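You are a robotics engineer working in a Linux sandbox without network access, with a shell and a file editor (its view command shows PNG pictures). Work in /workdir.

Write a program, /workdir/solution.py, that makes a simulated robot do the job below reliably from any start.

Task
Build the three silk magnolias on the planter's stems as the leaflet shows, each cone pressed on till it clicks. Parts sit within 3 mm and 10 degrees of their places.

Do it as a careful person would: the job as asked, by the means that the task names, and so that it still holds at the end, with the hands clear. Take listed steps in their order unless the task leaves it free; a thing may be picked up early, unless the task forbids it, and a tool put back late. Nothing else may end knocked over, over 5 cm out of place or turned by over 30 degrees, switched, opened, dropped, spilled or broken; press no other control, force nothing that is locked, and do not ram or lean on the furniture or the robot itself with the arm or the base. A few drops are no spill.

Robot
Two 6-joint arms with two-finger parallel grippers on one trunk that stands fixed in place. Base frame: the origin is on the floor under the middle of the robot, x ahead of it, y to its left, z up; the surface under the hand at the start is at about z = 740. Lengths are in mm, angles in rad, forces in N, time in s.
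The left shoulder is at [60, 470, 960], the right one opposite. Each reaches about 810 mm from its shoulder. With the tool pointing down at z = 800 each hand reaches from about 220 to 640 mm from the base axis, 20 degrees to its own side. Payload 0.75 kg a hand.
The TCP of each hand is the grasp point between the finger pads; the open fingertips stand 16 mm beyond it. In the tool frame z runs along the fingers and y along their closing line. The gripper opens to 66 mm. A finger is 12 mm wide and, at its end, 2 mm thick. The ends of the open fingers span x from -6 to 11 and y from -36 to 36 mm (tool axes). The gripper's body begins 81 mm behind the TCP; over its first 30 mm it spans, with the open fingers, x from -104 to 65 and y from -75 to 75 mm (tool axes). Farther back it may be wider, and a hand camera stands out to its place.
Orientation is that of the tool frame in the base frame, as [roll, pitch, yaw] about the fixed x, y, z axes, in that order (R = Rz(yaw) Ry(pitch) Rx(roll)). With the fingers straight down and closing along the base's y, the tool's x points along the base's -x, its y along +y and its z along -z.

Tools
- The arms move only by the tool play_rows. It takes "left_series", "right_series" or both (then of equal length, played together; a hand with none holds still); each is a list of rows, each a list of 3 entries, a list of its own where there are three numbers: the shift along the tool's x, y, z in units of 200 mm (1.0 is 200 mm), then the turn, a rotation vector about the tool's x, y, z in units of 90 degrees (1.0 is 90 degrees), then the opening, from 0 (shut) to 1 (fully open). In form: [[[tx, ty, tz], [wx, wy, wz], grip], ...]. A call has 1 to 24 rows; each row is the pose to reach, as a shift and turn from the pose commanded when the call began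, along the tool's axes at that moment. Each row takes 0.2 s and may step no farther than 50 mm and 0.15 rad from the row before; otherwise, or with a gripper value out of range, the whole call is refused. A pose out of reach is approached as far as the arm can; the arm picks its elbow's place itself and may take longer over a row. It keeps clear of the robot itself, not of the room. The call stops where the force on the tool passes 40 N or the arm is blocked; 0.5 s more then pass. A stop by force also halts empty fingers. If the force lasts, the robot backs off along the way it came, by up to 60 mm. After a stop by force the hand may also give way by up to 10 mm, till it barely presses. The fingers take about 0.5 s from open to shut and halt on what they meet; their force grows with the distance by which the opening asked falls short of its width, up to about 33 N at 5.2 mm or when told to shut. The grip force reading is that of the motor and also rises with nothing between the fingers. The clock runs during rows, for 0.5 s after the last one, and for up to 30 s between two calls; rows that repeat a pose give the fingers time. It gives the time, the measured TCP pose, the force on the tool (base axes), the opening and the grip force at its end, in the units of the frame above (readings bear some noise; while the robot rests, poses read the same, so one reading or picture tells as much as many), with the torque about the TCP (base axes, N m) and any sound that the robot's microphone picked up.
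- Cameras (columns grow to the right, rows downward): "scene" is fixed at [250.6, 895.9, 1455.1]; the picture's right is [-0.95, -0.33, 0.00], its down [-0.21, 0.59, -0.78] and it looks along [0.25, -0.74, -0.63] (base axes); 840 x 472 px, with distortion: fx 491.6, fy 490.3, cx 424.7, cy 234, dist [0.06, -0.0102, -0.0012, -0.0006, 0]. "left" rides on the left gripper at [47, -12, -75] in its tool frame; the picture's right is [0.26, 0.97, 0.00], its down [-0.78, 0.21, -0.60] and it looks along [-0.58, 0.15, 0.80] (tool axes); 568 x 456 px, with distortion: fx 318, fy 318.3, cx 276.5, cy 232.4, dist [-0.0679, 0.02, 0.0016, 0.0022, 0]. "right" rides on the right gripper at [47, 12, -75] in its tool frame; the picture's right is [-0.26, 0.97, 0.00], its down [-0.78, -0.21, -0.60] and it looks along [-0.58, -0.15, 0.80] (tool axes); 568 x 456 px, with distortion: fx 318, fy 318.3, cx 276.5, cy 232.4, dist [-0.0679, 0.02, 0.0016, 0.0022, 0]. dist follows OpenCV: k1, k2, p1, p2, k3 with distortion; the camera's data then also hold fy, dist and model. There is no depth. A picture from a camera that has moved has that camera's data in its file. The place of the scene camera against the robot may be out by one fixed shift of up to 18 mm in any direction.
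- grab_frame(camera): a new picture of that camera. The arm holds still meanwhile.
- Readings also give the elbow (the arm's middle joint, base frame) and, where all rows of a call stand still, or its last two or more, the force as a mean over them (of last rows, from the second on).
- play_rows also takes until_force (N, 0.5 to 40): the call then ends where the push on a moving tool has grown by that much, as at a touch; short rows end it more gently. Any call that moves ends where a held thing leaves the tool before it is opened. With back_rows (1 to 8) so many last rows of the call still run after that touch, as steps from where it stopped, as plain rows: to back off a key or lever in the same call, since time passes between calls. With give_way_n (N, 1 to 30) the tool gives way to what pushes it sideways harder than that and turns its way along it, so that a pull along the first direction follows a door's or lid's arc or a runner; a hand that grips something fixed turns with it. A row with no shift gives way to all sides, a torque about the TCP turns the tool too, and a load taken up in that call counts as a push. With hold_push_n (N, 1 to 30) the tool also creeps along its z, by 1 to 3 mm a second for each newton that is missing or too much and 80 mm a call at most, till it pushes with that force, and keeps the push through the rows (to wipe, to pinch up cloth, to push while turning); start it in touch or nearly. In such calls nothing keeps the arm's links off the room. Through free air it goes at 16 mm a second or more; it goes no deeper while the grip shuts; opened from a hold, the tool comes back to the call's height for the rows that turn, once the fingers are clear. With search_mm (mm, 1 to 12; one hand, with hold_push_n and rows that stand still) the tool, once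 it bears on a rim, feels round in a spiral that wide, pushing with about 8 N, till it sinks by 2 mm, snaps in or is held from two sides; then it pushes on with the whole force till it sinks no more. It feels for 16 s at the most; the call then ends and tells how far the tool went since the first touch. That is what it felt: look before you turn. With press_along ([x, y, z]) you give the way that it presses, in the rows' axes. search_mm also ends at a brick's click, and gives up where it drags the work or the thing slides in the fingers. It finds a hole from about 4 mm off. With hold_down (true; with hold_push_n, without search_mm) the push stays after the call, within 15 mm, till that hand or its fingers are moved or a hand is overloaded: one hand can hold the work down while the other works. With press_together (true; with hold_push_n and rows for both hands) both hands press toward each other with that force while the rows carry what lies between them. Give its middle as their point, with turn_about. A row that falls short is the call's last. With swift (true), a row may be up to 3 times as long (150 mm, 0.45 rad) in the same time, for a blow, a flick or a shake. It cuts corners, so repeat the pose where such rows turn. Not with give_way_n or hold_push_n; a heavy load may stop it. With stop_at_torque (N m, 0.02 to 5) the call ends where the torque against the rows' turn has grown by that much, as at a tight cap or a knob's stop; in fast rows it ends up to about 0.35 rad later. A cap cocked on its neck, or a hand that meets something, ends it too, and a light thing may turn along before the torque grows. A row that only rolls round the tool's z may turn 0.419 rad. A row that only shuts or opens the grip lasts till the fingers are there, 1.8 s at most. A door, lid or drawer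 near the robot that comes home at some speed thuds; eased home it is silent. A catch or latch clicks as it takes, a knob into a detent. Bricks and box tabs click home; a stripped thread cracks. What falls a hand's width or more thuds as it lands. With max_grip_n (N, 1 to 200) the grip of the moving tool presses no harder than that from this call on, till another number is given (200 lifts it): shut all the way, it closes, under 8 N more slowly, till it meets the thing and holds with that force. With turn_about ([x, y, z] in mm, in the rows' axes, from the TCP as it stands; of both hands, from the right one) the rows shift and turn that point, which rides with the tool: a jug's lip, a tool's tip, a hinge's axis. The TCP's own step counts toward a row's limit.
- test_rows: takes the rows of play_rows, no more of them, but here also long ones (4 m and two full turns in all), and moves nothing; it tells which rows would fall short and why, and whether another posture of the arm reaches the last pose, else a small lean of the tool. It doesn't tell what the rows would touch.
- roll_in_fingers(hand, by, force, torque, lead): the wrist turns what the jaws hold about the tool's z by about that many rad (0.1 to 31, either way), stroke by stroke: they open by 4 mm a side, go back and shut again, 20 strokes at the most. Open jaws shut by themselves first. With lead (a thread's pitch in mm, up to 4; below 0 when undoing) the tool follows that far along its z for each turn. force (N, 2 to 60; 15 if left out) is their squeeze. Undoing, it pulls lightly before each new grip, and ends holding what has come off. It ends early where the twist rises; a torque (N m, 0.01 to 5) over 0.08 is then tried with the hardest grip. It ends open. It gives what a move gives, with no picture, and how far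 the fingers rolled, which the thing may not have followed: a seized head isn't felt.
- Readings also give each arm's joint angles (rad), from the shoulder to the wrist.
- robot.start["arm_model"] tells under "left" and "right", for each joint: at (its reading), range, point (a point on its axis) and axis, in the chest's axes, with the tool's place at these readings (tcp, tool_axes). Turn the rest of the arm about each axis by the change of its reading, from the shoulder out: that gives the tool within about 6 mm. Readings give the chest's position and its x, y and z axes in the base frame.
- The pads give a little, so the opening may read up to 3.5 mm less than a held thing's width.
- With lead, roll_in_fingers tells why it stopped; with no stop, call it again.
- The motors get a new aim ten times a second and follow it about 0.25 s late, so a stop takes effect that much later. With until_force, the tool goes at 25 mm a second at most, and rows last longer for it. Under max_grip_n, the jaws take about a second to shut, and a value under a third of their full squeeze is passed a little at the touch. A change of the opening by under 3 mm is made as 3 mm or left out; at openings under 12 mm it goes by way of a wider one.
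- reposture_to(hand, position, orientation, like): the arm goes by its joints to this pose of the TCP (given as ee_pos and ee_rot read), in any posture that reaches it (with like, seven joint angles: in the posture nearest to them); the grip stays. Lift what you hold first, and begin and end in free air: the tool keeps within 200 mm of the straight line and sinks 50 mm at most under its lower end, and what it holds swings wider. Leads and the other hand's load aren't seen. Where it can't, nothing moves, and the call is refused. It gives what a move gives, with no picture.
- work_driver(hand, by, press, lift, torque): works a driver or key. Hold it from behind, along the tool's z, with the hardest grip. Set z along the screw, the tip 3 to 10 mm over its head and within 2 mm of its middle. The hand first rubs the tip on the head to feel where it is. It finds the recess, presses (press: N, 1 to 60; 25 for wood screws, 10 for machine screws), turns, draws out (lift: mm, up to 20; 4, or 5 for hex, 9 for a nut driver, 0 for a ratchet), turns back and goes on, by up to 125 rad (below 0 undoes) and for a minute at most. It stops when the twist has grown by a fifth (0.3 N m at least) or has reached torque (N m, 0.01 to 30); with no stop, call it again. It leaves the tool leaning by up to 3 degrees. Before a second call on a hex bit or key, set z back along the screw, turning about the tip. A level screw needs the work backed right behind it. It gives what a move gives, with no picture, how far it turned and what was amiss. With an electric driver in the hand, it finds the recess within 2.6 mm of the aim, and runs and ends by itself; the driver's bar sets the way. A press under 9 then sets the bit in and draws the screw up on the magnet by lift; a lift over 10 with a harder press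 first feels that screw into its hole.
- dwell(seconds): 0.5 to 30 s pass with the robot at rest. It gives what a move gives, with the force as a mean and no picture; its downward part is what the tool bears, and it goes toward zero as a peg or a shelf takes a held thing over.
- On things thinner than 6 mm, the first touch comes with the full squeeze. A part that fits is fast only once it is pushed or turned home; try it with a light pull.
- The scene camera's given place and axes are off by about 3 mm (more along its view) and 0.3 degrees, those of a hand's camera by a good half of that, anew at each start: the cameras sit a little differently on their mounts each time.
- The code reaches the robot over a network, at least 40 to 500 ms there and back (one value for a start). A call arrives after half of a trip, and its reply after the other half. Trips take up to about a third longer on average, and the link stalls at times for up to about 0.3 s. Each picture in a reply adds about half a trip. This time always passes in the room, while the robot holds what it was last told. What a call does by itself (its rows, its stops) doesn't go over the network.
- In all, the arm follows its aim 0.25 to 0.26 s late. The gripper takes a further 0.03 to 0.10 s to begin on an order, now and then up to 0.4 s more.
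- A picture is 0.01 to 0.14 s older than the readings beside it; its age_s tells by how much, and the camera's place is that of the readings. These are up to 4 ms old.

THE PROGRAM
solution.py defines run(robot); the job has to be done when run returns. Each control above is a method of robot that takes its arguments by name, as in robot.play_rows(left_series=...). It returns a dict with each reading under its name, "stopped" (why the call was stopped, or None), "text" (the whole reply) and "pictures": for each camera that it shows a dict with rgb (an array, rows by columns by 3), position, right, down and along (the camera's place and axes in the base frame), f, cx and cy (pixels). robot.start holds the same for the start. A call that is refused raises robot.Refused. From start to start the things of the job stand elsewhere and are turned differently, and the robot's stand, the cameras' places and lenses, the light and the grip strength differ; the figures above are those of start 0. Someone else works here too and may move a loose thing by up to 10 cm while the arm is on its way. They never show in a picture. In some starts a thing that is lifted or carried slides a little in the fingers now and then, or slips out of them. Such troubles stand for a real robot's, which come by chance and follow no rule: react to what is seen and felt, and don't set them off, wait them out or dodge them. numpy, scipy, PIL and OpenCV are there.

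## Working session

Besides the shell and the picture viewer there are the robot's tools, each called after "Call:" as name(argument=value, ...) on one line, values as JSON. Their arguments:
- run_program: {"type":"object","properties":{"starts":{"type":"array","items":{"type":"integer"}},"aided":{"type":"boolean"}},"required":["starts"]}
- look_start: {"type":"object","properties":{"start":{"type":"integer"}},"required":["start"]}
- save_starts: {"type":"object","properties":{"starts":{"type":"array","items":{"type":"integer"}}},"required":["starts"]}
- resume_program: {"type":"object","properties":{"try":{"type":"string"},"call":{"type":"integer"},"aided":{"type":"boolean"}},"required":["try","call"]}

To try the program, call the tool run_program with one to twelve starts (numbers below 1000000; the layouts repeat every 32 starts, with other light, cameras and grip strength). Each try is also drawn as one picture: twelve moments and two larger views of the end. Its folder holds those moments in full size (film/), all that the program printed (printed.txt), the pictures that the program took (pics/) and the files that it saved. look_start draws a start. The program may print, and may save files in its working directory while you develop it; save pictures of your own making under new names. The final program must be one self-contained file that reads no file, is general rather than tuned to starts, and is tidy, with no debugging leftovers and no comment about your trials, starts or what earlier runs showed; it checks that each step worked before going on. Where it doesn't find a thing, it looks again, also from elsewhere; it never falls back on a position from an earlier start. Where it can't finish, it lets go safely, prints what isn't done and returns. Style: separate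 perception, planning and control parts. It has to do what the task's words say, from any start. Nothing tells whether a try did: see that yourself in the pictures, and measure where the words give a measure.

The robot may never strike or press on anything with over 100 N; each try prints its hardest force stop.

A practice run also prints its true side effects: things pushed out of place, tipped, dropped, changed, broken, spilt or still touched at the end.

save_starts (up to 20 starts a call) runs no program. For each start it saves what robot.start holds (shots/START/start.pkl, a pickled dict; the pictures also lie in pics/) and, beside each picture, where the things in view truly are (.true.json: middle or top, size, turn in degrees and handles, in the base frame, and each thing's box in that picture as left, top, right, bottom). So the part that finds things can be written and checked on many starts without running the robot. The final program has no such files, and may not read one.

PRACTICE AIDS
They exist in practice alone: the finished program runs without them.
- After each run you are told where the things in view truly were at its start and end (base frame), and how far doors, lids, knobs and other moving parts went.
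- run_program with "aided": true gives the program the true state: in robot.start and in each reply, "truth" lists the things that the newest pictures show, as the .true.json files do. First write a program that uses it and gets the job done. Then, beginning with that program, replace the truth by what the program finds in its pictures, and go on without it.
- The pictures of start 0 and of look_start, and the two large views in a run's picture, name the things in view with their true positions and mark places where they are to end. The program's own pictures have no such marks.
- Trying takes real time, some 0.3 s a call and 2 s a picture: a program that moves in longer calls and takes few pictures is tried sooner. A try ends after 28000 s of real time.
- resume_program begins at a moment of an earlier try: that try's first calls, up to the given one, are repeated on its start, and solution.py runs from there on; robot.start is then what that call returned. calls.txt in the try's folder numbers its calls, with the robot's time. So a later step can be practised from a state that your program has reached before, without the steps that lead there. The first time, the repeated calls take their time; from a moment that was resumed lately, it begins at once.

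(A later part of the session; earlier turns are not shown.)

```bash
cd /workdir; wc -l src/*; cat build.py ed.py
```

```text
    16 src/00_head.py
   132 src/10_kinematics.py
   305 src/20_camera.py
   381 src/30_parts.py
   127 src/32_planter.py
    53 src/35_calibrate.py
   140 src/40_scene.py
    86 src/50_room.py
   260 src/52_moves.py
   183 src/54_strategy.py
    52 src/56_lookouts.py
   248 src/60_arm.py
   335 src/62_hand.py
   169 src/70_job.py
  2487 total
import sys,glob
# usage: build.py [dev main files...]  -> solution.py
src=''.join(open(f).read() for f in sorted(glob.glob('/workdir/src/*.py')))
for f in sys.argv[1:]: src+='\n'+open(f).read()
open('/workdir/solution.py','w').write(src.rstrip()+'\n'); compile(src,'solution.py','exec')
def sub(f,a,b,n=1):
    s=open('/workdir/src/'+f).read(); assert s.count(a)>=1,(f,a); open('/workdir/src/'+f,'w').write(s.replace(a,b) if n==0 else s.replace(a,b,n))
def between(f,a,b,new):
    s=open('/workdir/src/'+f).read(); i=s.index(a); j=s.index(b,i) if b else len(s); open('/workdir/src/'+f,'w').write(s[:i]+new+s[j:])
```

```bash
cd /workdir; cat src/00_head.py src/60_arm.py
```

```text
"""Builds the three silk magnolias on the planter's stems.

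Lengths are in mm and angles in rad, in the robot's base frame.
"""
from collections import Counter
from dataclasses import dataclass, field, replace
from functools import cache, cached_property
from itertools import permutations, product

import cv2
import numpy as np
from scipy import ndimage
from scipy.cluster.hierarchy import fclusterdata
from scipy.interpolate import CubicSpline
from scipy.spatial.transform import Rotation



# =============================================================================
# Control: the arms
# =============================================================================

FULL_OPENING = 66.0


class Trouble(Exception):
    """A step did not go as planned; the caller may look again and retry."""


class Stopped(Trouble):
    """The robot ended a move early."""


class OutOfReach(Trouble):
    """A move was not begun, as the arm could not have made it."""


class JointLag:
    """Learns how far each soft joint trails its command: a sag under load plus friction."""

    SAG = np.array([0.0, -2.9, -3.0, -3.0, -3.0, 0.0]) * 1e-3       # rad per N m
    FRICTION = np.array([2.2, 6.5, 5.5, 3.2, 5.0, 3.0]) * 1e-3      # rad, without load
    FRICTION_GROWTH = np.array([0.0, 0.16, 0.22, 0.0, 0.0, 0.0])    # per N m

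    def __init__(self):
        prior = np.array([1 / 1.0e-3, 1 / 2.5e-3]) ** 2
        self.normal = np.tile(np.diag(prior), (6, 1, 1))
        self.moment = prior * np.stack([self.SAG, self.FRICTION], -1)

    def _terms(self, load, direction):
        return np.stack([load, direction * (1 + self.FRICTION_GROWTH * abs(load))], -1)

    def predict(self, load, direction):
        factors = np.linalg.solve(self.normal, self.moment[..., None])[..., 0]
        return (self._terms(load, direction) * factors).sum(-1)

    def learn(self, load, direction, lag, moved):
        terms = self._terms(load, direction)
        miss = lag - self.predict(load, direction)
        weight = moved / (2e-3 ** 2 + miss ** 2)
        self.normal += weight[:, None, None] * terms[:, :, None] * terms[:, None, :]
        self.moment += (weight * lag)[:, None] * terms


class Arm:
    """One arm, driven in true joint angles: readings plus the calibrated offsets."""

    COMPLIANCE = np.array([4.0, 2.9, 3.0, 10.0, 10.0, 10.0]) * 1e-6     # rad per N mm
    HEAVY = np.array([0, 1, 1, 0, 0, 0])    # the joints that bear the arm's weight

    def __init__(self, robot, side):
        self.robot, self.side = robot, side
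        self.mount = Mount(side, robot.start)
        self.nominal = self.mount.nominal
        self.lag = JointLag()
        self.direction = np.ones(6)     # in which each joint moved last
        self.force = np.zeros(3)        # that the hand is told to exert
        self.opening = FULL_OPENING
        self.heard = ""                 # the sounds so far
        self._read(robot.start)
        self.command = self.reading.copy()
        self.anchored = False           # whether the command that the robot holds is known exactly

    @property
    def q(self):
        return self.reading + self.mount.offsets

    @property
    def pose(self):
        return self.mount.chain.forward(self.q)

    def _read(self, reply):
        self.reply = reply
        self.reading = self.nominal.inverse(*read_pose(reply, self.side))
        self.width = reply[self.side + "_grip_width"]
        self.heard += str(reply.get("heard") or "")

    def _call(self, name, **arguments):
        try:
            self._read(getattr(self.robot, name)(**arguments))
        except self.robot.Refused as refusal:
            raise Trouble(f"the {self.side} arm refused a move: {refusal}") from None

    def anchor(self):
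        """Sets the commanded pose outright, a little above where the hand is."""
        command = np.clip(self.reading - [0, 0.03, 0, 0, 0, 0], STOP_LOW + 0.02, STOP_HIGH - 0.02)
        position, axes = self.nominal.forward(command)
        self._call("reposture_to", hand=self.side, position=position.tolist(),
                   orientation=Rotation.from_matrix(axes).as_euler("xyz").tolist(),
                   like=np.insert(command, 2, 0.0).tolist())
        self.command, self.force, self.anchored = command, np.zeros(3), True

    def play(self, commands, opening=None, swift=False):
        """Sends joint commands as rows of tool poses."""
        self.opening = self.opening if opening is None else opening
        commands = self._subdivide(np.clip(commands, STOP_LOW, STOP_HIGH), 3 if swift else 1)
        for first in range(0, len(commands), 24):
            batch = commands[first:first + 24]
            origin, frame = self.nominal.forward(self.command)
            positions, axes = self.nominal.forward(batch)
            shifts, turns = (positions - origin) @ frame / 200, log_rot(frame.T @ axes) / (np.pi / 2)
            rows = [[*pair, self.opening / FULL_OPENING] for pair in zip(shifts.tolist(), turns.tolist())]
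            self._call("play_rows", swift=swift, **{self.side + "_series": rows})
            self.command = batch[-1]
            stopped = self.reply["stopped"]
            if stopped or "out of reach" in self.reply["text"]:
                self.command = self.reading + (0.0 if stopped else self._lead(self.q))
                self.force, self.anchored = np.zeros(3), False
                raise Stopped(f"the {self.side} arm was stopped: {stopped or 'out of reach'}")

    def _span(self, a, b, count=8):
        """The tool's greatest shift and turn in one of `count` equal steps between two postures."""
        positions, axes = self.nominal.forward(np.linspace(a, b, count + 1))
        return (np.linalg.norm(np.diff(positions, axis=0), axis=1).max(),
                np.linalg.norm(log_rot(np.swapaxes(axes[:-1], 1, 2) @ axes[1:]), axis=1).max())

    def _subdivide(self, commands, stretch):
        out = [self.command]
        for command in commands:
            count = 1
            while (np.divide(self._span(out[-1], command, count), stretch) > (49, 0.147)).any():
                count += 1
            out.extend(np.linspace(out[-1], command, count + 1)[1:])
        return np.array(out[1:])

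    def _preload(self, q):
        """How far the commands lead the joints for the hand to exert its force."""
        position, axes = self.mount.chain.forward(q)
        return self.COMPLIANCE * (self.force @ self.mount.chain.jacobian(q, position + axes @ PAD))

    def _lead(self, q):
        """How far the commands must lead the joints for them to get to q, the way they are going."""
        return self.lag.predict(self.nominal.gravity_load(q), self.direction)

    def follow(self, path, opening=None, swift=False, insist=False):
        """Moves through true joint postures, one a row, leading each joint by its lag.

        Joints that need not move keep their command, so that their friction holds them.
        To `insist` is to go on from the last command where the heavy joints have fallen short of it."""
        began = turning_point = self.q
        command, commands, was_going = self.command - self._preload(began), [], self.direction
        shortfall = np.maximum(was_going * (command - self.reading - self._lead(began)), 0) * insist * self.HEAVY
        for q in path:
            moving = abs(q - turning_point) > 5e-4
            self.direction = np.where(moving, np.sign(q - turning_point), self.direction)
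            turning_point = np.where(moving, q, turning_point)
            lead = self._lead(q) + shortfall * was_going * (self.direction == was_going)
            command = np.where(moving, q - self.mount.offsets + lead, command)
            commands.append(command + self._preload(q))
        self.play(commands + commands[-1:], opening, swift)

    def learn_lag(self, began):
        """Learns from a move through free air."""
        if self.anchored:
            self.lag.learn(self.nominal.gravity_load(self.q), self.direction, self.command - self.reading,
                           (self.q - began) * self.direction > 0.01)

    def push(self, force):
        """Has the hand exert this force (N) on what it holds, from now on."""
        before, self.force = self._preload(self.q), np.array(force, float)
        self.play([self.command + share * (self._preload(self.q) - before) for share in (0.5, 1.0, 1.0)])

    def grip(self, opening):
        self.play([self.command], opening)

    def look(self):
        picture = self.robot.grab_frame(camera=self.side)["pictures"][self.side]
        self.mount.compare(picture, *read_pose(self.reply, self.side))
        view = View(picture, self.mount, self.width)
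        self.reading = view.reading
        return view

    def posture(self, position, axes):
        q = self.mount.chain.inverse(position, axes)
        if joint_margin(q) < -0.03:
            raise OutOfReach(f"a pose is out of the {self.side} arm's reach")
        return q

    def glide(self, postures, pace=1.0, opening=None):
        """Moves straight in joint space through the postures, easing in and out.

        It goes slowly where the elbow is nearly stretched, as friction reads as a great force there."""
        path = [self.q]
        for goal in postures:
            start = path[-1]
            shares = np.linspace(0, 1, 41)
            stretched = np.clip(1.5 - (start + shares[1:, None] * (goal - start))[:, 2], 0, 1)
            rows = np.maximum(max(np.divide(self._span(start, goal), (55, 0.3))) * 8 * (1 + stretched),
                              abs(goal - start)[2] / 0.16 * (1 + 2 * stretched)) / pace / 40
            rows = np.r_[0, np.cumsum(rows + 1e-6)]
            count = int(np.ceil(rows[-1])) + 1
            even = np.linspace(0.4, rows[-1] - 0.4, count - 1) if rows[-1] > 1 else [rows[-1] / 2]
            path.extend(start + share * (goal - start) for share in np.interp([*even, rows[-1]], rows, shares))
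        path.insert(-1, 0.2 * path[-2] + 0.8 * path[-1])
        self.follow(path[1:], opening, swift=True)
        self.learn_lag(path[0])

    def travel(self, room, goal, opening=None, load=None):
        """Goes to a posture by a route that is clear of everything."""
        if not self.anchored:
            self.anchor()
        route = find_route(self.mount.chain, room, self.q, goal, max(opening or 0, self.width), load)
        if route is None:
            raise Trouble(f"there is no clear route for the {self.side} arm")
        self.glide(route, 1.0 if load is None else 0.75, opening)

    def slide(self, position, axes, step=12.0, opening=None, free=False, insist=False):
        """Moves the hand along a straight line; `free` tells that it touches nothing on the way."""
        began, (start, start_axes) = self.q, self.pose
        twist = log_rot(axes @ start_axes.T)
        count = int(max(np.linalg.norm(position - start), 100 * np.linalg.norm(twist)) / step) + 1
        shares = np.r_[np.arange(1, count) / count, 1 - 0.3 / count, 1.0][:, None]
        path = self.mount.chain.inverse(start + shares * (position - start), rot_vec(shares * twist) @ start_axes)
        if (joint_margin(path).min() < min(joint_margin(began), 0) - 0.08
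                or abs(np.diff(path, axis=0, prepend=[began])).max() > 0.5):
            raise OutOfReach(f"a line is out of the {self.side} arm's reach")
        self.follow(path, opening, insist=insist)
        if free:
            self.learn_lag(began)

    def trim(self, point, target, across, height, tries):
        """Brings a point (in tool axes) onto a target by small steps.

        The wrist joints do the level part, as they step finest; the shoulder sets the height."""
        def damped(slopes, miss):
            return np.linalg.solve(slopes.T @ slopes + 100 * np.eye(len(miss)), slopes.T @ miss)

        for _ in range(tries):
            position, axes = self.pose
            miss = target - position - axes @ point
            if np.linalg.norm(miss[:2]) < across and abs(miss[2]) < height:
                break
            slopes, step = self.mount.chain.jacobian(self.q, target - miss), np.zeros(6)
            step[3:5] = damped(slopes[:2, 3:5], miss[:2])
            if abs(miss[2] - slopes[2] @ step) > height:
                step[[1, 3, 4]] = damped(slopes[:, [1, 3, 4]], miss)
            self.follow([self.q + 0.9 * step], insist=True)

    def sink(self, depth, force=0.0):
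        """Lowers the hand by the shoulder alone, which keeps it from straying sideways: by `depth`,
        and by as much more as makes it bear with `force` on whatever it meets there."""
        lever = -self.mount.chain.jacobian(self.q, self.pose[0])[2, 1]
        step = np.eye(6)[1] * (depth / lever + 1.3 * force * lever * self.COMPLIANCE[1])
        self.follow([self.q + share * step for share in (0.25, 0.5, 0.75, 1.0)], insist=True)
```

```bash
cd /workdir; cat src/62_hand.py
```

```text
# =============================================================================
# Control: what a hand does with the parts
# =============================================================================

class PinLost(Trouble):
    """A pin isn't where it was measured."""


class Surprise(Trouble):
    """Things lie otherwise than a move was planned for, which is no fault of that move."""


class Hand:
    """The steps of the work, for one arm; each checks its outcome and raises Trouble if that is amiss."""

    PIN_GAP = 3.0                   # between a held part and the pin while they are lined up
    TURN_TOLERANCE = deg(4)
    PRESSES = range(8, 33, 4)       # N, on a cone

    def __init__(self, arm, scene, chains):
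        self.arm, self.scene, self.chains = arm, scene, chains
        self.move = self.hold = None
        self.glance = None          # the last picture of the held part, and that part's pose in it
        self.clear_height = 0.0     # to which the tool must rise straight up before it goes elsewhere
        self.pin_errors = {}        # by stem: how far this arm has found the pin from where it was expected

    @property
    def held(self):
        return self.hold.part_at(*self.arm.pose)

    @property
    def planner(self):
        return Planner(self.scene, self.chains())

    def tip(self, stem):
        return self.scene.planter.tip(stem) + self.pin_errors.get(stem, 0.0)

    def carry_out(self, move):
        self.move = move
        if move.stem is not None and move.part.kind is CONE:
            self.sight_pin(move)
        self.take(move)
        if move.stem is None:
            self.lay(move)
        elif move.part.kind is CONE:
            self.press_on(move)
        else:
            self.thread(move)

    # ---- moving about

    def approach(self, position, axes, narrowest):
        """Brings the empty hand to a pose, with the fingers as wide open as there is room for."""
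        goal, room = self.arm.posture(position, axes), Room(self.scene)
        roomy = [width for width in (50.0, 38.0) if room.clearance(self.arm.mount.chain, goal[None], width)[0] > 4]
        self.arm.travel(room, goal, max([narrowest, *roomy]))

    def withdraw(self):
        """Lifts the hand straight out from among the things."""
        position, axes = self.arm.pose
        if position[2] < self.clear_height - 5:
            try:
                self.arm.slide(np.r_[position[:2], self.clear_height], axes)
            except OutOfReach:
                self.arm.sink(position[2] - self.clear_height)
        self.clear_height = 0.0

    def close_on(self, position, axes, opening):
        """Lowers the hand from where it hovers to a pose, and shuts the fingers."""
        self.clear_height = self.arm.pose[0][2]
        self.arm.slide(position + UP * 14, axes, opening=opening, free=True)
        self.arm.slide(position, axes, step=5)
        self.arm.trim(PAD, position + axes @ PAD, 1.2, 1.2, 3)
        self.arm.grip(0.0)

    def park(self):
        self.withdraw()
        goal = lookout(self.arm.side, *REST)
        if abs(self.arm.q - goal).max() > 0.15:
            self.arm.travel(Room(self.scene), goal, FULL_OPENING)

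    # ---- on the table

    def take(self, move):
        arm, part = self.arm, move.part
        opening = opening_for(part.kind, move.crosswise)
        position, axes = grasp_pose(part, move.azimuth, move.tilt)
        self.approach(position + UP * HOVER, axes, opening)
        self.confirm(move)
        self.close_on(*grasp_pose(part, move.azimuth, move.tilt), opening)
        if not self.grips():
            arm.grip(opening)
            raise Trouble(f"the fingers missed the {part}")
        self.scene.loose.remove(part)
        self.hold = Hold.of(part, *arm.pose).centred(not move.crosswise)
        self.withdraw()
        self.inspect()

    def confirm(self, move):
        """Measures a part afresh from just over it, and checks that the move still suits it."""
        part, view = move.part, self.arm.look()
        found = refind(view, part)
        if found is None:
            self.scene.forget(part)
            raise Trouble(f"the {part} isn't where it was")
        shift, twist, known = found.middle - part.middle, wrap(found.yaw - part.yaw), len(self.scene.loose)
        part.origin, part.axes = found.origin, found.axes
        self.scene.forget_gone(view, but=part)
        if (np.linalg.norm(shift) > 5 or abs(twist) > deg(15) or len(self.scene.loose) < known
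                or not self.planner.can_take(move)):
            raise Surprise(f"the {part} or its neighbours lie otherwise than planned")

    def grips(self):
        """Whether the fingers are as far apart as the part is wide."""
        kind = self.move.part.kind
        return kind.width - 4.5 < self.arm.width < (kind.hub if self.move.crosswise else kind.width) + 2.5

    def inspect(self):
        """Measures how the part sits in the fingers."""
        part = self.hold.part
        if not self.grips():
            raise Trouble(f"the {part} has slipped")
        if self.move.crosswise:
            return
        view = self.arm.look()
        hold = fit_hold(view, self.hold)
        if hold is None:
            raise Trouble(f"the {part} doesn't sit well in the fingers")
        twist, match = find_turn([view], hold.part_at(*view.hand)) if part.kind.lobes else (0.0, 0.0)
        self.hold = replace(hold, axes=hold.axes @ rot_z(twist * (match > 0.3)))
        self.glance = view, self.hold.part_at(*view.hand)

    def carry(self, origin, axes):
        """Brings the held part through the air to a pose."""
        goal = self.arm.posture(*self.hold.hand_pose(origin, axes))
        self.arm.travel(Room(self.scene), goal, load=self.hold.balls())

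    def lay(self, move):
        """Lays the held part on the table; the hand is turned as planned, however the part sits in it."""
        arm, part = self.arm, self.hold.part
        axes = grasp_pose(move.goal, settled(part.kind, move.azimuth), move.tilt)[1] @ self.hold.axes
        origin = move.goal.middle - axes[:, 2] * part.kind.hub / 2
        self.carry(origin + UP * HOVER, axes)
        self.clear_height = arm.pose[0][2]
        arm.slide(*self.hold.hand_pose(origin + UP * 10, axes), free=True)
        self.lower(origin, axes)
        laid = Part.lying(part.kind, part.pink, self.held.middle, self.held.yaw)
        self.scene.loose.append(replace(laid, relays=part.relays + 1, mishaps=part.mishaps))
        self.release()
        self.withdraw()

    def lower(self, origin, axes):
        """Lowers the held part till it rests at its place; returns how far above that it stays."""
        for beyond in (1.0, 2.0, 2.0):
            self.arm.slide(*self.hold.hand_pose(origin - UP * beyond, axes), step=5, insist=True)
            if self.held.origin[2] < origin[2] + 1:
                break
        return self.held.origin[2] - origin[2]

    def release(self):
        kind, self.hold = self.hold.part.kind, None
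        self.arm.grip(opening_for(kind, self.move.crosswise))

    # ---- on the stems

    def sight_pin(self, move):
        """Measures a pin with the empty hand, from where the cone will be held over it."""
        hold = Hold.of(move.part, *grasp_pose(move.part, move.azimuth, move.tilt))
        self.approach(*hold.hand_pose(self.tip(move.stem) + UP * PIN_HOVER, move.goal.axes), 38.0)
        tip = find_pin_over_stamens(self.arm.look(), self.tip(move.stem))
        if tip is None:
            raise PinLost("a pin doesn't show in its stamen ring")
        self.pin_errors[move.stem] = tip - self.scene.planter.tip(move.stem)

    def line_up(self, point, target, axes):
        """Brings a point (in tool axes) onto a target, while the held part has the given axes."""
        tool = axes @ self.hold.axes.T
        if np.linalg.norm(target - tool @ point - self.arm.pose[0]) > 4:
            self.arm.slide(target - tool @ point, tool, step=5)
        self.arm.trim(point, target, 0.8, 1.5, 5)

    def aim(self, stem, axes):
        """Measures a pin through the held part's hole, seeking round for it; tells whether it was seen."""
        middle = (self.hold.origin + self.hold.top) / 2
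        sight = middle - self.arm.mount.place
        beyond = middle - sight / (sight @ self.hold.axes[:, 2]) * (self.hold.part.kind.hub / 2 + self.PIN_GAP)
        offsets, sightings = [np.zeros(3), *circle(6) * 3.5], 0
        while offsets and sightings < 3:
            self.line_up(beyond, self.tip(stem) + offsets.pop(0), axes)
            view = self.arm.look()
            centre = view.camera.at_height(view.camera.project(self.held.middle), self.tip(stem)[2])
            seen = find_pin_through_hole(view, centre)
            if seen is not None:
                self.pin_errors[stem] = seen - self.scene.planter.tip(stem)
                offsets, sightings = [np.zeros(3)] * int(np.linalg.norm(seen - centre) > 1.2), sightings + 1
        return sightings > 0

    def hover(self, stem, axes):
        """Brings the held part over a pin, turned so that the hand has room to lower it; returns its axes."""
        for attempt in range(4):
            turned = self.planner.turn_on_stem(self.move, self.hold, axes)
            if turned is None:
                break
            if attempt and np.allclose(turned, axes):
                return axes
            axes = turned
            self.carry(self.tip(stem) + UP * PIN_HOVER, axes)
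            self.clear_height = self.arm.pose[0][2]
            self.inspect()
        raise Trouble(f"the {self.hold.part} sits too far askew in the fingers")

    def enter(self, stem, axes):
        """Sets the held part's hole over the pin's tip, feeling round a little if it won't go on."""
        for offset in (*np.zeros((2, 3)), *circle(5) * 1.5):
            if self.hold.part.kind is not CONE and not self.aim(stem, axes) and not self.scene.planter.confirmed:
                raise PinLost("a pin doesn't show through the hole")
            self.line_up(self.hold.origin, self.tip(stem) + offset + UP * self.PIN_GAP, axes)
            if self.sink_on(self.tip(stem)[2]):
                return
            self.arm.slide(*self.hold.hand_pose(self.tip(stem) + UP * 7, axes), step=5)
            self.inspect()
            if self.planner.turn_on_stem(self.move, self.hold, axes) is None:
                raise Trouble(f"the {self.hold.part} sits too far askew in the fingers")
        raise PinLost(f"the {self.hold.part} won't go onto the pin")

    def sink_on(self, height):
        """Bears lightly on a pin's tip at this height; tells whether the held part goes over it."""
        self.arm.sink(self.held.origin[2] - height + 1, 6.0)
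        for needed in (-np.inf, 2.0, 3.0):
            if not needed < height - self.held.origin[2] < 4.5:
                break
            self.arm.sink(0.0, 4.0)
        return height - self.held.origin[2] >= 4.5

    def thread(self, move):
        stem, axes = move.stem, self.hover(move.stem, move.goal.axes)
        self.enter(stem, axes)
        goal = replace(move.goal, origin=np.r_[self.tip(stem)[:2], move.goal.origin[2]], axes=axes)
        try:
            if self.lower(goal.origin, axes) > 4.5:
                raise Trouble(f"the {goal} sticks on the pin")
        except Stopped:
            if self.grips():    # else it has slid down the pin by itself
                raise
        self.scene.planter.add_layer(stem)
        if goal.kind.lobes:
            self.leave_straight(goal)
        else:
            self.release()
            self.withdraw()

    def leave_straight(self, goal):
        """Lets go of leaves or petals on their pin, and turns them back if they spin as it does."""
        arm = self.arm
        for tries_left in (3, 2, 1, 0):
            placed = replace(goal, axes=rot_z(self.held.yaw))
            glances = [self.glance, (arm.look(), self.held)] if goal.kind is NARROW else []
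            self.release()
            self.withdraw()
            view = arm.look()
            error = wrap(find_yaw_on_pin([*glances, (view, placed)]) - goal.yaw, 2 * np.pi / goal.kind.lobes)
            if abs(error) < self.TURN_TOLERANCE or not tries_left:
                return
            self.glance = view, replace(goal, axes=rot_z(goal.yaw + error))
            self.grip_again(self.glance[1], error)
            arm.slide(*self.hold.hand_pose(goal.origin + UP * 3, goal.axes), step=4)
            self.lower(goal.origin, goal.axes)

    def grip_again(self, placed, error):
        """Takes a part on its pin, from a side that leaves the hand room to turn it back by `error`."""
        arm, move = self.arm, self.move

        def grasp(swing):
            return grasp_pose(placed, move.azimuth - error + swing, move.tilt)

        def ease(swing):
            q = arm.mount.chain.inverse(*grasp(np.array([swing, swing - error])))
            gap = Room(self.scene, without_stem=move.stem).clearance(arm.mount.chain, q, arm.width)
            return min(joint_margin(q).min() / 0.02, gap.min(), 8.0) - 5 * abs(swing)

        position, axes = grasp(max((0.0, error / 2, error), key=ease))
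        arm.slide(np.r_[position[:2], arm.pose[0][2]], axes, step=8)
        self.close_on(position, axes, arm.opening)
        self.hold = Hold.of(placed, *arm.pose)

    def press_on(self, move):
        """Sets the cone on the pin and presses ever harder till it clicks."""
        arm = self.arm
        self.enter(move.stem, self.hover(move.stem, move.goal.axes))
        arm.heard = ""
        try:
            for force in self.PRESSES:
                arm.push(-UP * force)
                if "snap" in arm.heard or np.linalg.norm(self.held.origin - move.goal.origin) > 7.5:
                    break
            arm.push(np.zeros(3))
        except Stopped:
            pass
        if "snap" not in arm.heard:
            raise Trouble("the cone didn't click")
        self.scene.planter.add_layer(move.stem)
        self.release()
        self.withdraw()

    # ---- the planter

    def shift(self, shift):
        """Lifts an end of the planter just off the table by its pin, draws it along and sets it down."""
        arm, position = self.arm, shift.grip_point - shift.axes @ PAD
        self.approach(position + UP * Shift.HOVER, shift.axes, Shift.OPENING)
        self.close_on(position, shift.axes, Shift.OPENING)
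        position, axes = arm.pose
        try:
            if not 3 < arm.width < 8:
                raise PinLost("the fingers missed the planter's pin")
            arm.push(UP * 3.5)
            arm.slide(position + UP * 6, axes, step=3)
            for force in (5.5, 7.5, 9.5, 11.5):
                if arm.pose[0][2] < position[2] + 4:
                    arm.push(UP * force)
            end = aim = position + shift.way + UP * 6
            for _ in range(3):
                arm.slide(aim, axes, step=4)
                short = end - arm.pose[0]
                if np.linalg.norm(short) < 8:
                    break
                aim = aim + short / max(np.linalg.norm(short) / 12, 1)
            arm.slide(np.r_[arm.pose[0][:2], position[2]], axes, step=3)
            arm.push(np.zeros(3))
        finally:
            self.scene.planter.pose = replace(shift, way=(arm.pose[0] - position) * [1, 1, 0]).poses[-1]
            arm.grip(Shift.OPENING)
        self.withdraw()
```

```bash
cd /workdir; cat src/70_job.py
```

```text
# =============================================================================
# Control: the job
# =============================================================================

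class Job:
    MOST_TROUBLES = 25
    MOST_STEPS = 70
    MOST_SHIFTS = 7

    def __init__(self, robot):
        self.scene = Scene()
        self.arms = {side: Arm(robot, side) for side in SIDES}
        self.hands = {side: Hand(arm, self.scene, self.chains) for side, arm in self.arms.items()}
        self.lookouts = None
        self.planter_in_doubt = False
        self.shifts = 0

    def chains(self):
        return {side: arm.mount.chain for side, arm in self.arms.items()}

    def use(self, side):
        """The hand that is to work; the other one is parked."""
        for other in SIDES:
            if other != side:
                self.hands[other].park()
        return self.hands[side]

    # ---- looking

    def survey(self):
        """Looks over the table with each hand, calibrates the arms, and finds the planter and the parts."""
        views = {}
        for side, arm in self.arms.items():
            arm.anchor()
            arm.glide([lookout(side, *REST)], 1.5, FULL_OPENING)
        for side, arm in self.arms.items():
            views[side] = []
            for values in SURVEY:
                arm.glide([lookout(side, *values)], 1.2)
                views[side].append(arm.look())
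            arm.glide([lookout(side, 400, 25, 1080, -120, -25), lookout(side, *REST)], 1.5)
            balance_colours(arm.mount, views[side])
        sightings = Sightings(views["left"] + views["right"])
        calibrate([arm.mount for arm in self.arms.values()], sightings)
        self.lookouts = Lookouts({side: views[side][0] for side in SIDES})
        self.scene.planter = find_planter(sightings.views)
        if self.scene.planter is None:
            raise Trouble("the planter is not to be seen")
        for view in sightings.views:
            self.scene.ground.add_view(view, self.scene.planter)
        self.scene.note_parts(sightings.parts())
        self.seek_parts(sightings)

    def look_at(self, points, weights, eyes):
        """Takes the picture that shows most of the points, from none of the places in `eyes`."""
        side, posture, seen, eye = self.lookouts.best(self.scene, points, weights, eyes)
        eyes.append(eye)
        self.use(side).withdraw()
        self.arms[side].travel(Room(self.scene), posture, FULL_OPENING)
        view = self.arms[side].look()
        self.scene.ground.add_view(view, self.scene.planter)
        self.scene.forget_gone(view)
        return view, seen

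    def seek_parts(self, sightings, pictures=10):
        """Looks where the table has been seen least, till no part is missing."""
        ground, eyes = self.scene.ground, []
        for _ in range(pictures):
            for place in sightings.unconfirmed(self.scene.loose):
                ground.doubt(place, 20, 40.0)
            if not self.scene.missing():
                return
            points, weights = ground.wanted_points()
            sightings.add(self.look_at(points, weights, eyes)[0])
            self.scene.note_parts(sightings.parts())

    def measure_planter(self):
        """Measures the planter afresh, with all that lies round it."""
        scene, eyes, sightings = self.scene, [], Sightings()
        points = scene.planter.foot + level_grid((-180, -75), (181, 76), 30.0, Planter.SOIL[2]).reshape(-1, 3) @ scene.planter.axes.T
        weights = np.ones(len(points))
        for count in range(10):
            view, seen = self.look_at(points, weights, eyes)
            weights[seen] *= 0.5
            sightings.add(view)
            planter = find_planter(sightings.views, scene.planter) if count >= 3 else None
            if planter:
                scene.planter = replace(planter, confirmed=True)
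                scene.note_parts(sightings.parts())
                for hand in self.hands.values():
                    hand.pin_errors.clear()
                self.planter_in_doubt = False
                return
        raise Trouble("the planter is not to be seen")

    # ---- working

    def work(self):
        troubles, known_missing = 0, self.scene.missing()
        for _ in range(self.MOST_STEPS):
            step = None
            try:
                self.recover()
                if self.planter_in_doubt:
                    self.measure_planter()
                if self.scene.missing() - known_missing:
                    self.seek_parts(Sightings())
                known_missing = self.scene.missing()
                step = Strategy(self.scene, self.chains()).next_step(self.shifts < self.MOST_SHIFTS)
                if step is None:
                    return
                hand = self.use(step.side)
                if isinstance(step, Shift):
                    self.shifts += 1
                    self.planter_in_doubt = True
                    hand.shift(step)
                else:
                    hand.carry_out(step)
            except Trouble as trouble:
                print(trouble)
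                troubles += 1
                self.planter_in_doubt |= isinstance(trouble, PinLost)
                if isinstance(step, Move) and not isinstance(trouble, Surprise):
                    step.part.mishaps.append(step)
                if troubles > self.MOST_TROUBLES:
                    return

    def recover(self):
        """Frees the hands after a step that went wrong: whatever they still hold is laid down."""
        for hand in self.hands.values():
            if hand.hold and hand.arm.width < hand.hold.part.kind.width - 6:
                self.scene.ground.doubt(hand.held.middle, 150, 10.0)
                hand.release()
            hand.withdraw()
            if hand.hold:
                move = hand.planner.set_down(hand.move)
                if move is None:
                    raise Trouble(f"there is no place to lay the {hand.hold.part}")
                hand.lay(move)

    def finish(self):
        """Lets go, takes the hands away and tells what is left undone."""
        for _ in range(3):
            try:
                self.recover()
                for hand in self.hands.values():
                    hand.park()
                break
            except Trouble as trouble:
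                print(trouble)
        if self.scene.planter is None:
            print("Not done: none of the flowers is built.")
            return
        for stem in STEMS:
            wanted = self.scene.planter.wanted(stem)
            if wanted:
                print(f"Not done: stem {stem + 2} still lacks:", ", ".join(map(str, wanted)))


def run(robot):
    job = Job(robot)
    try:
        job.survey()
        job.work()
    except Trouble as trouble:
        print(trouble)
    job.finish()
```

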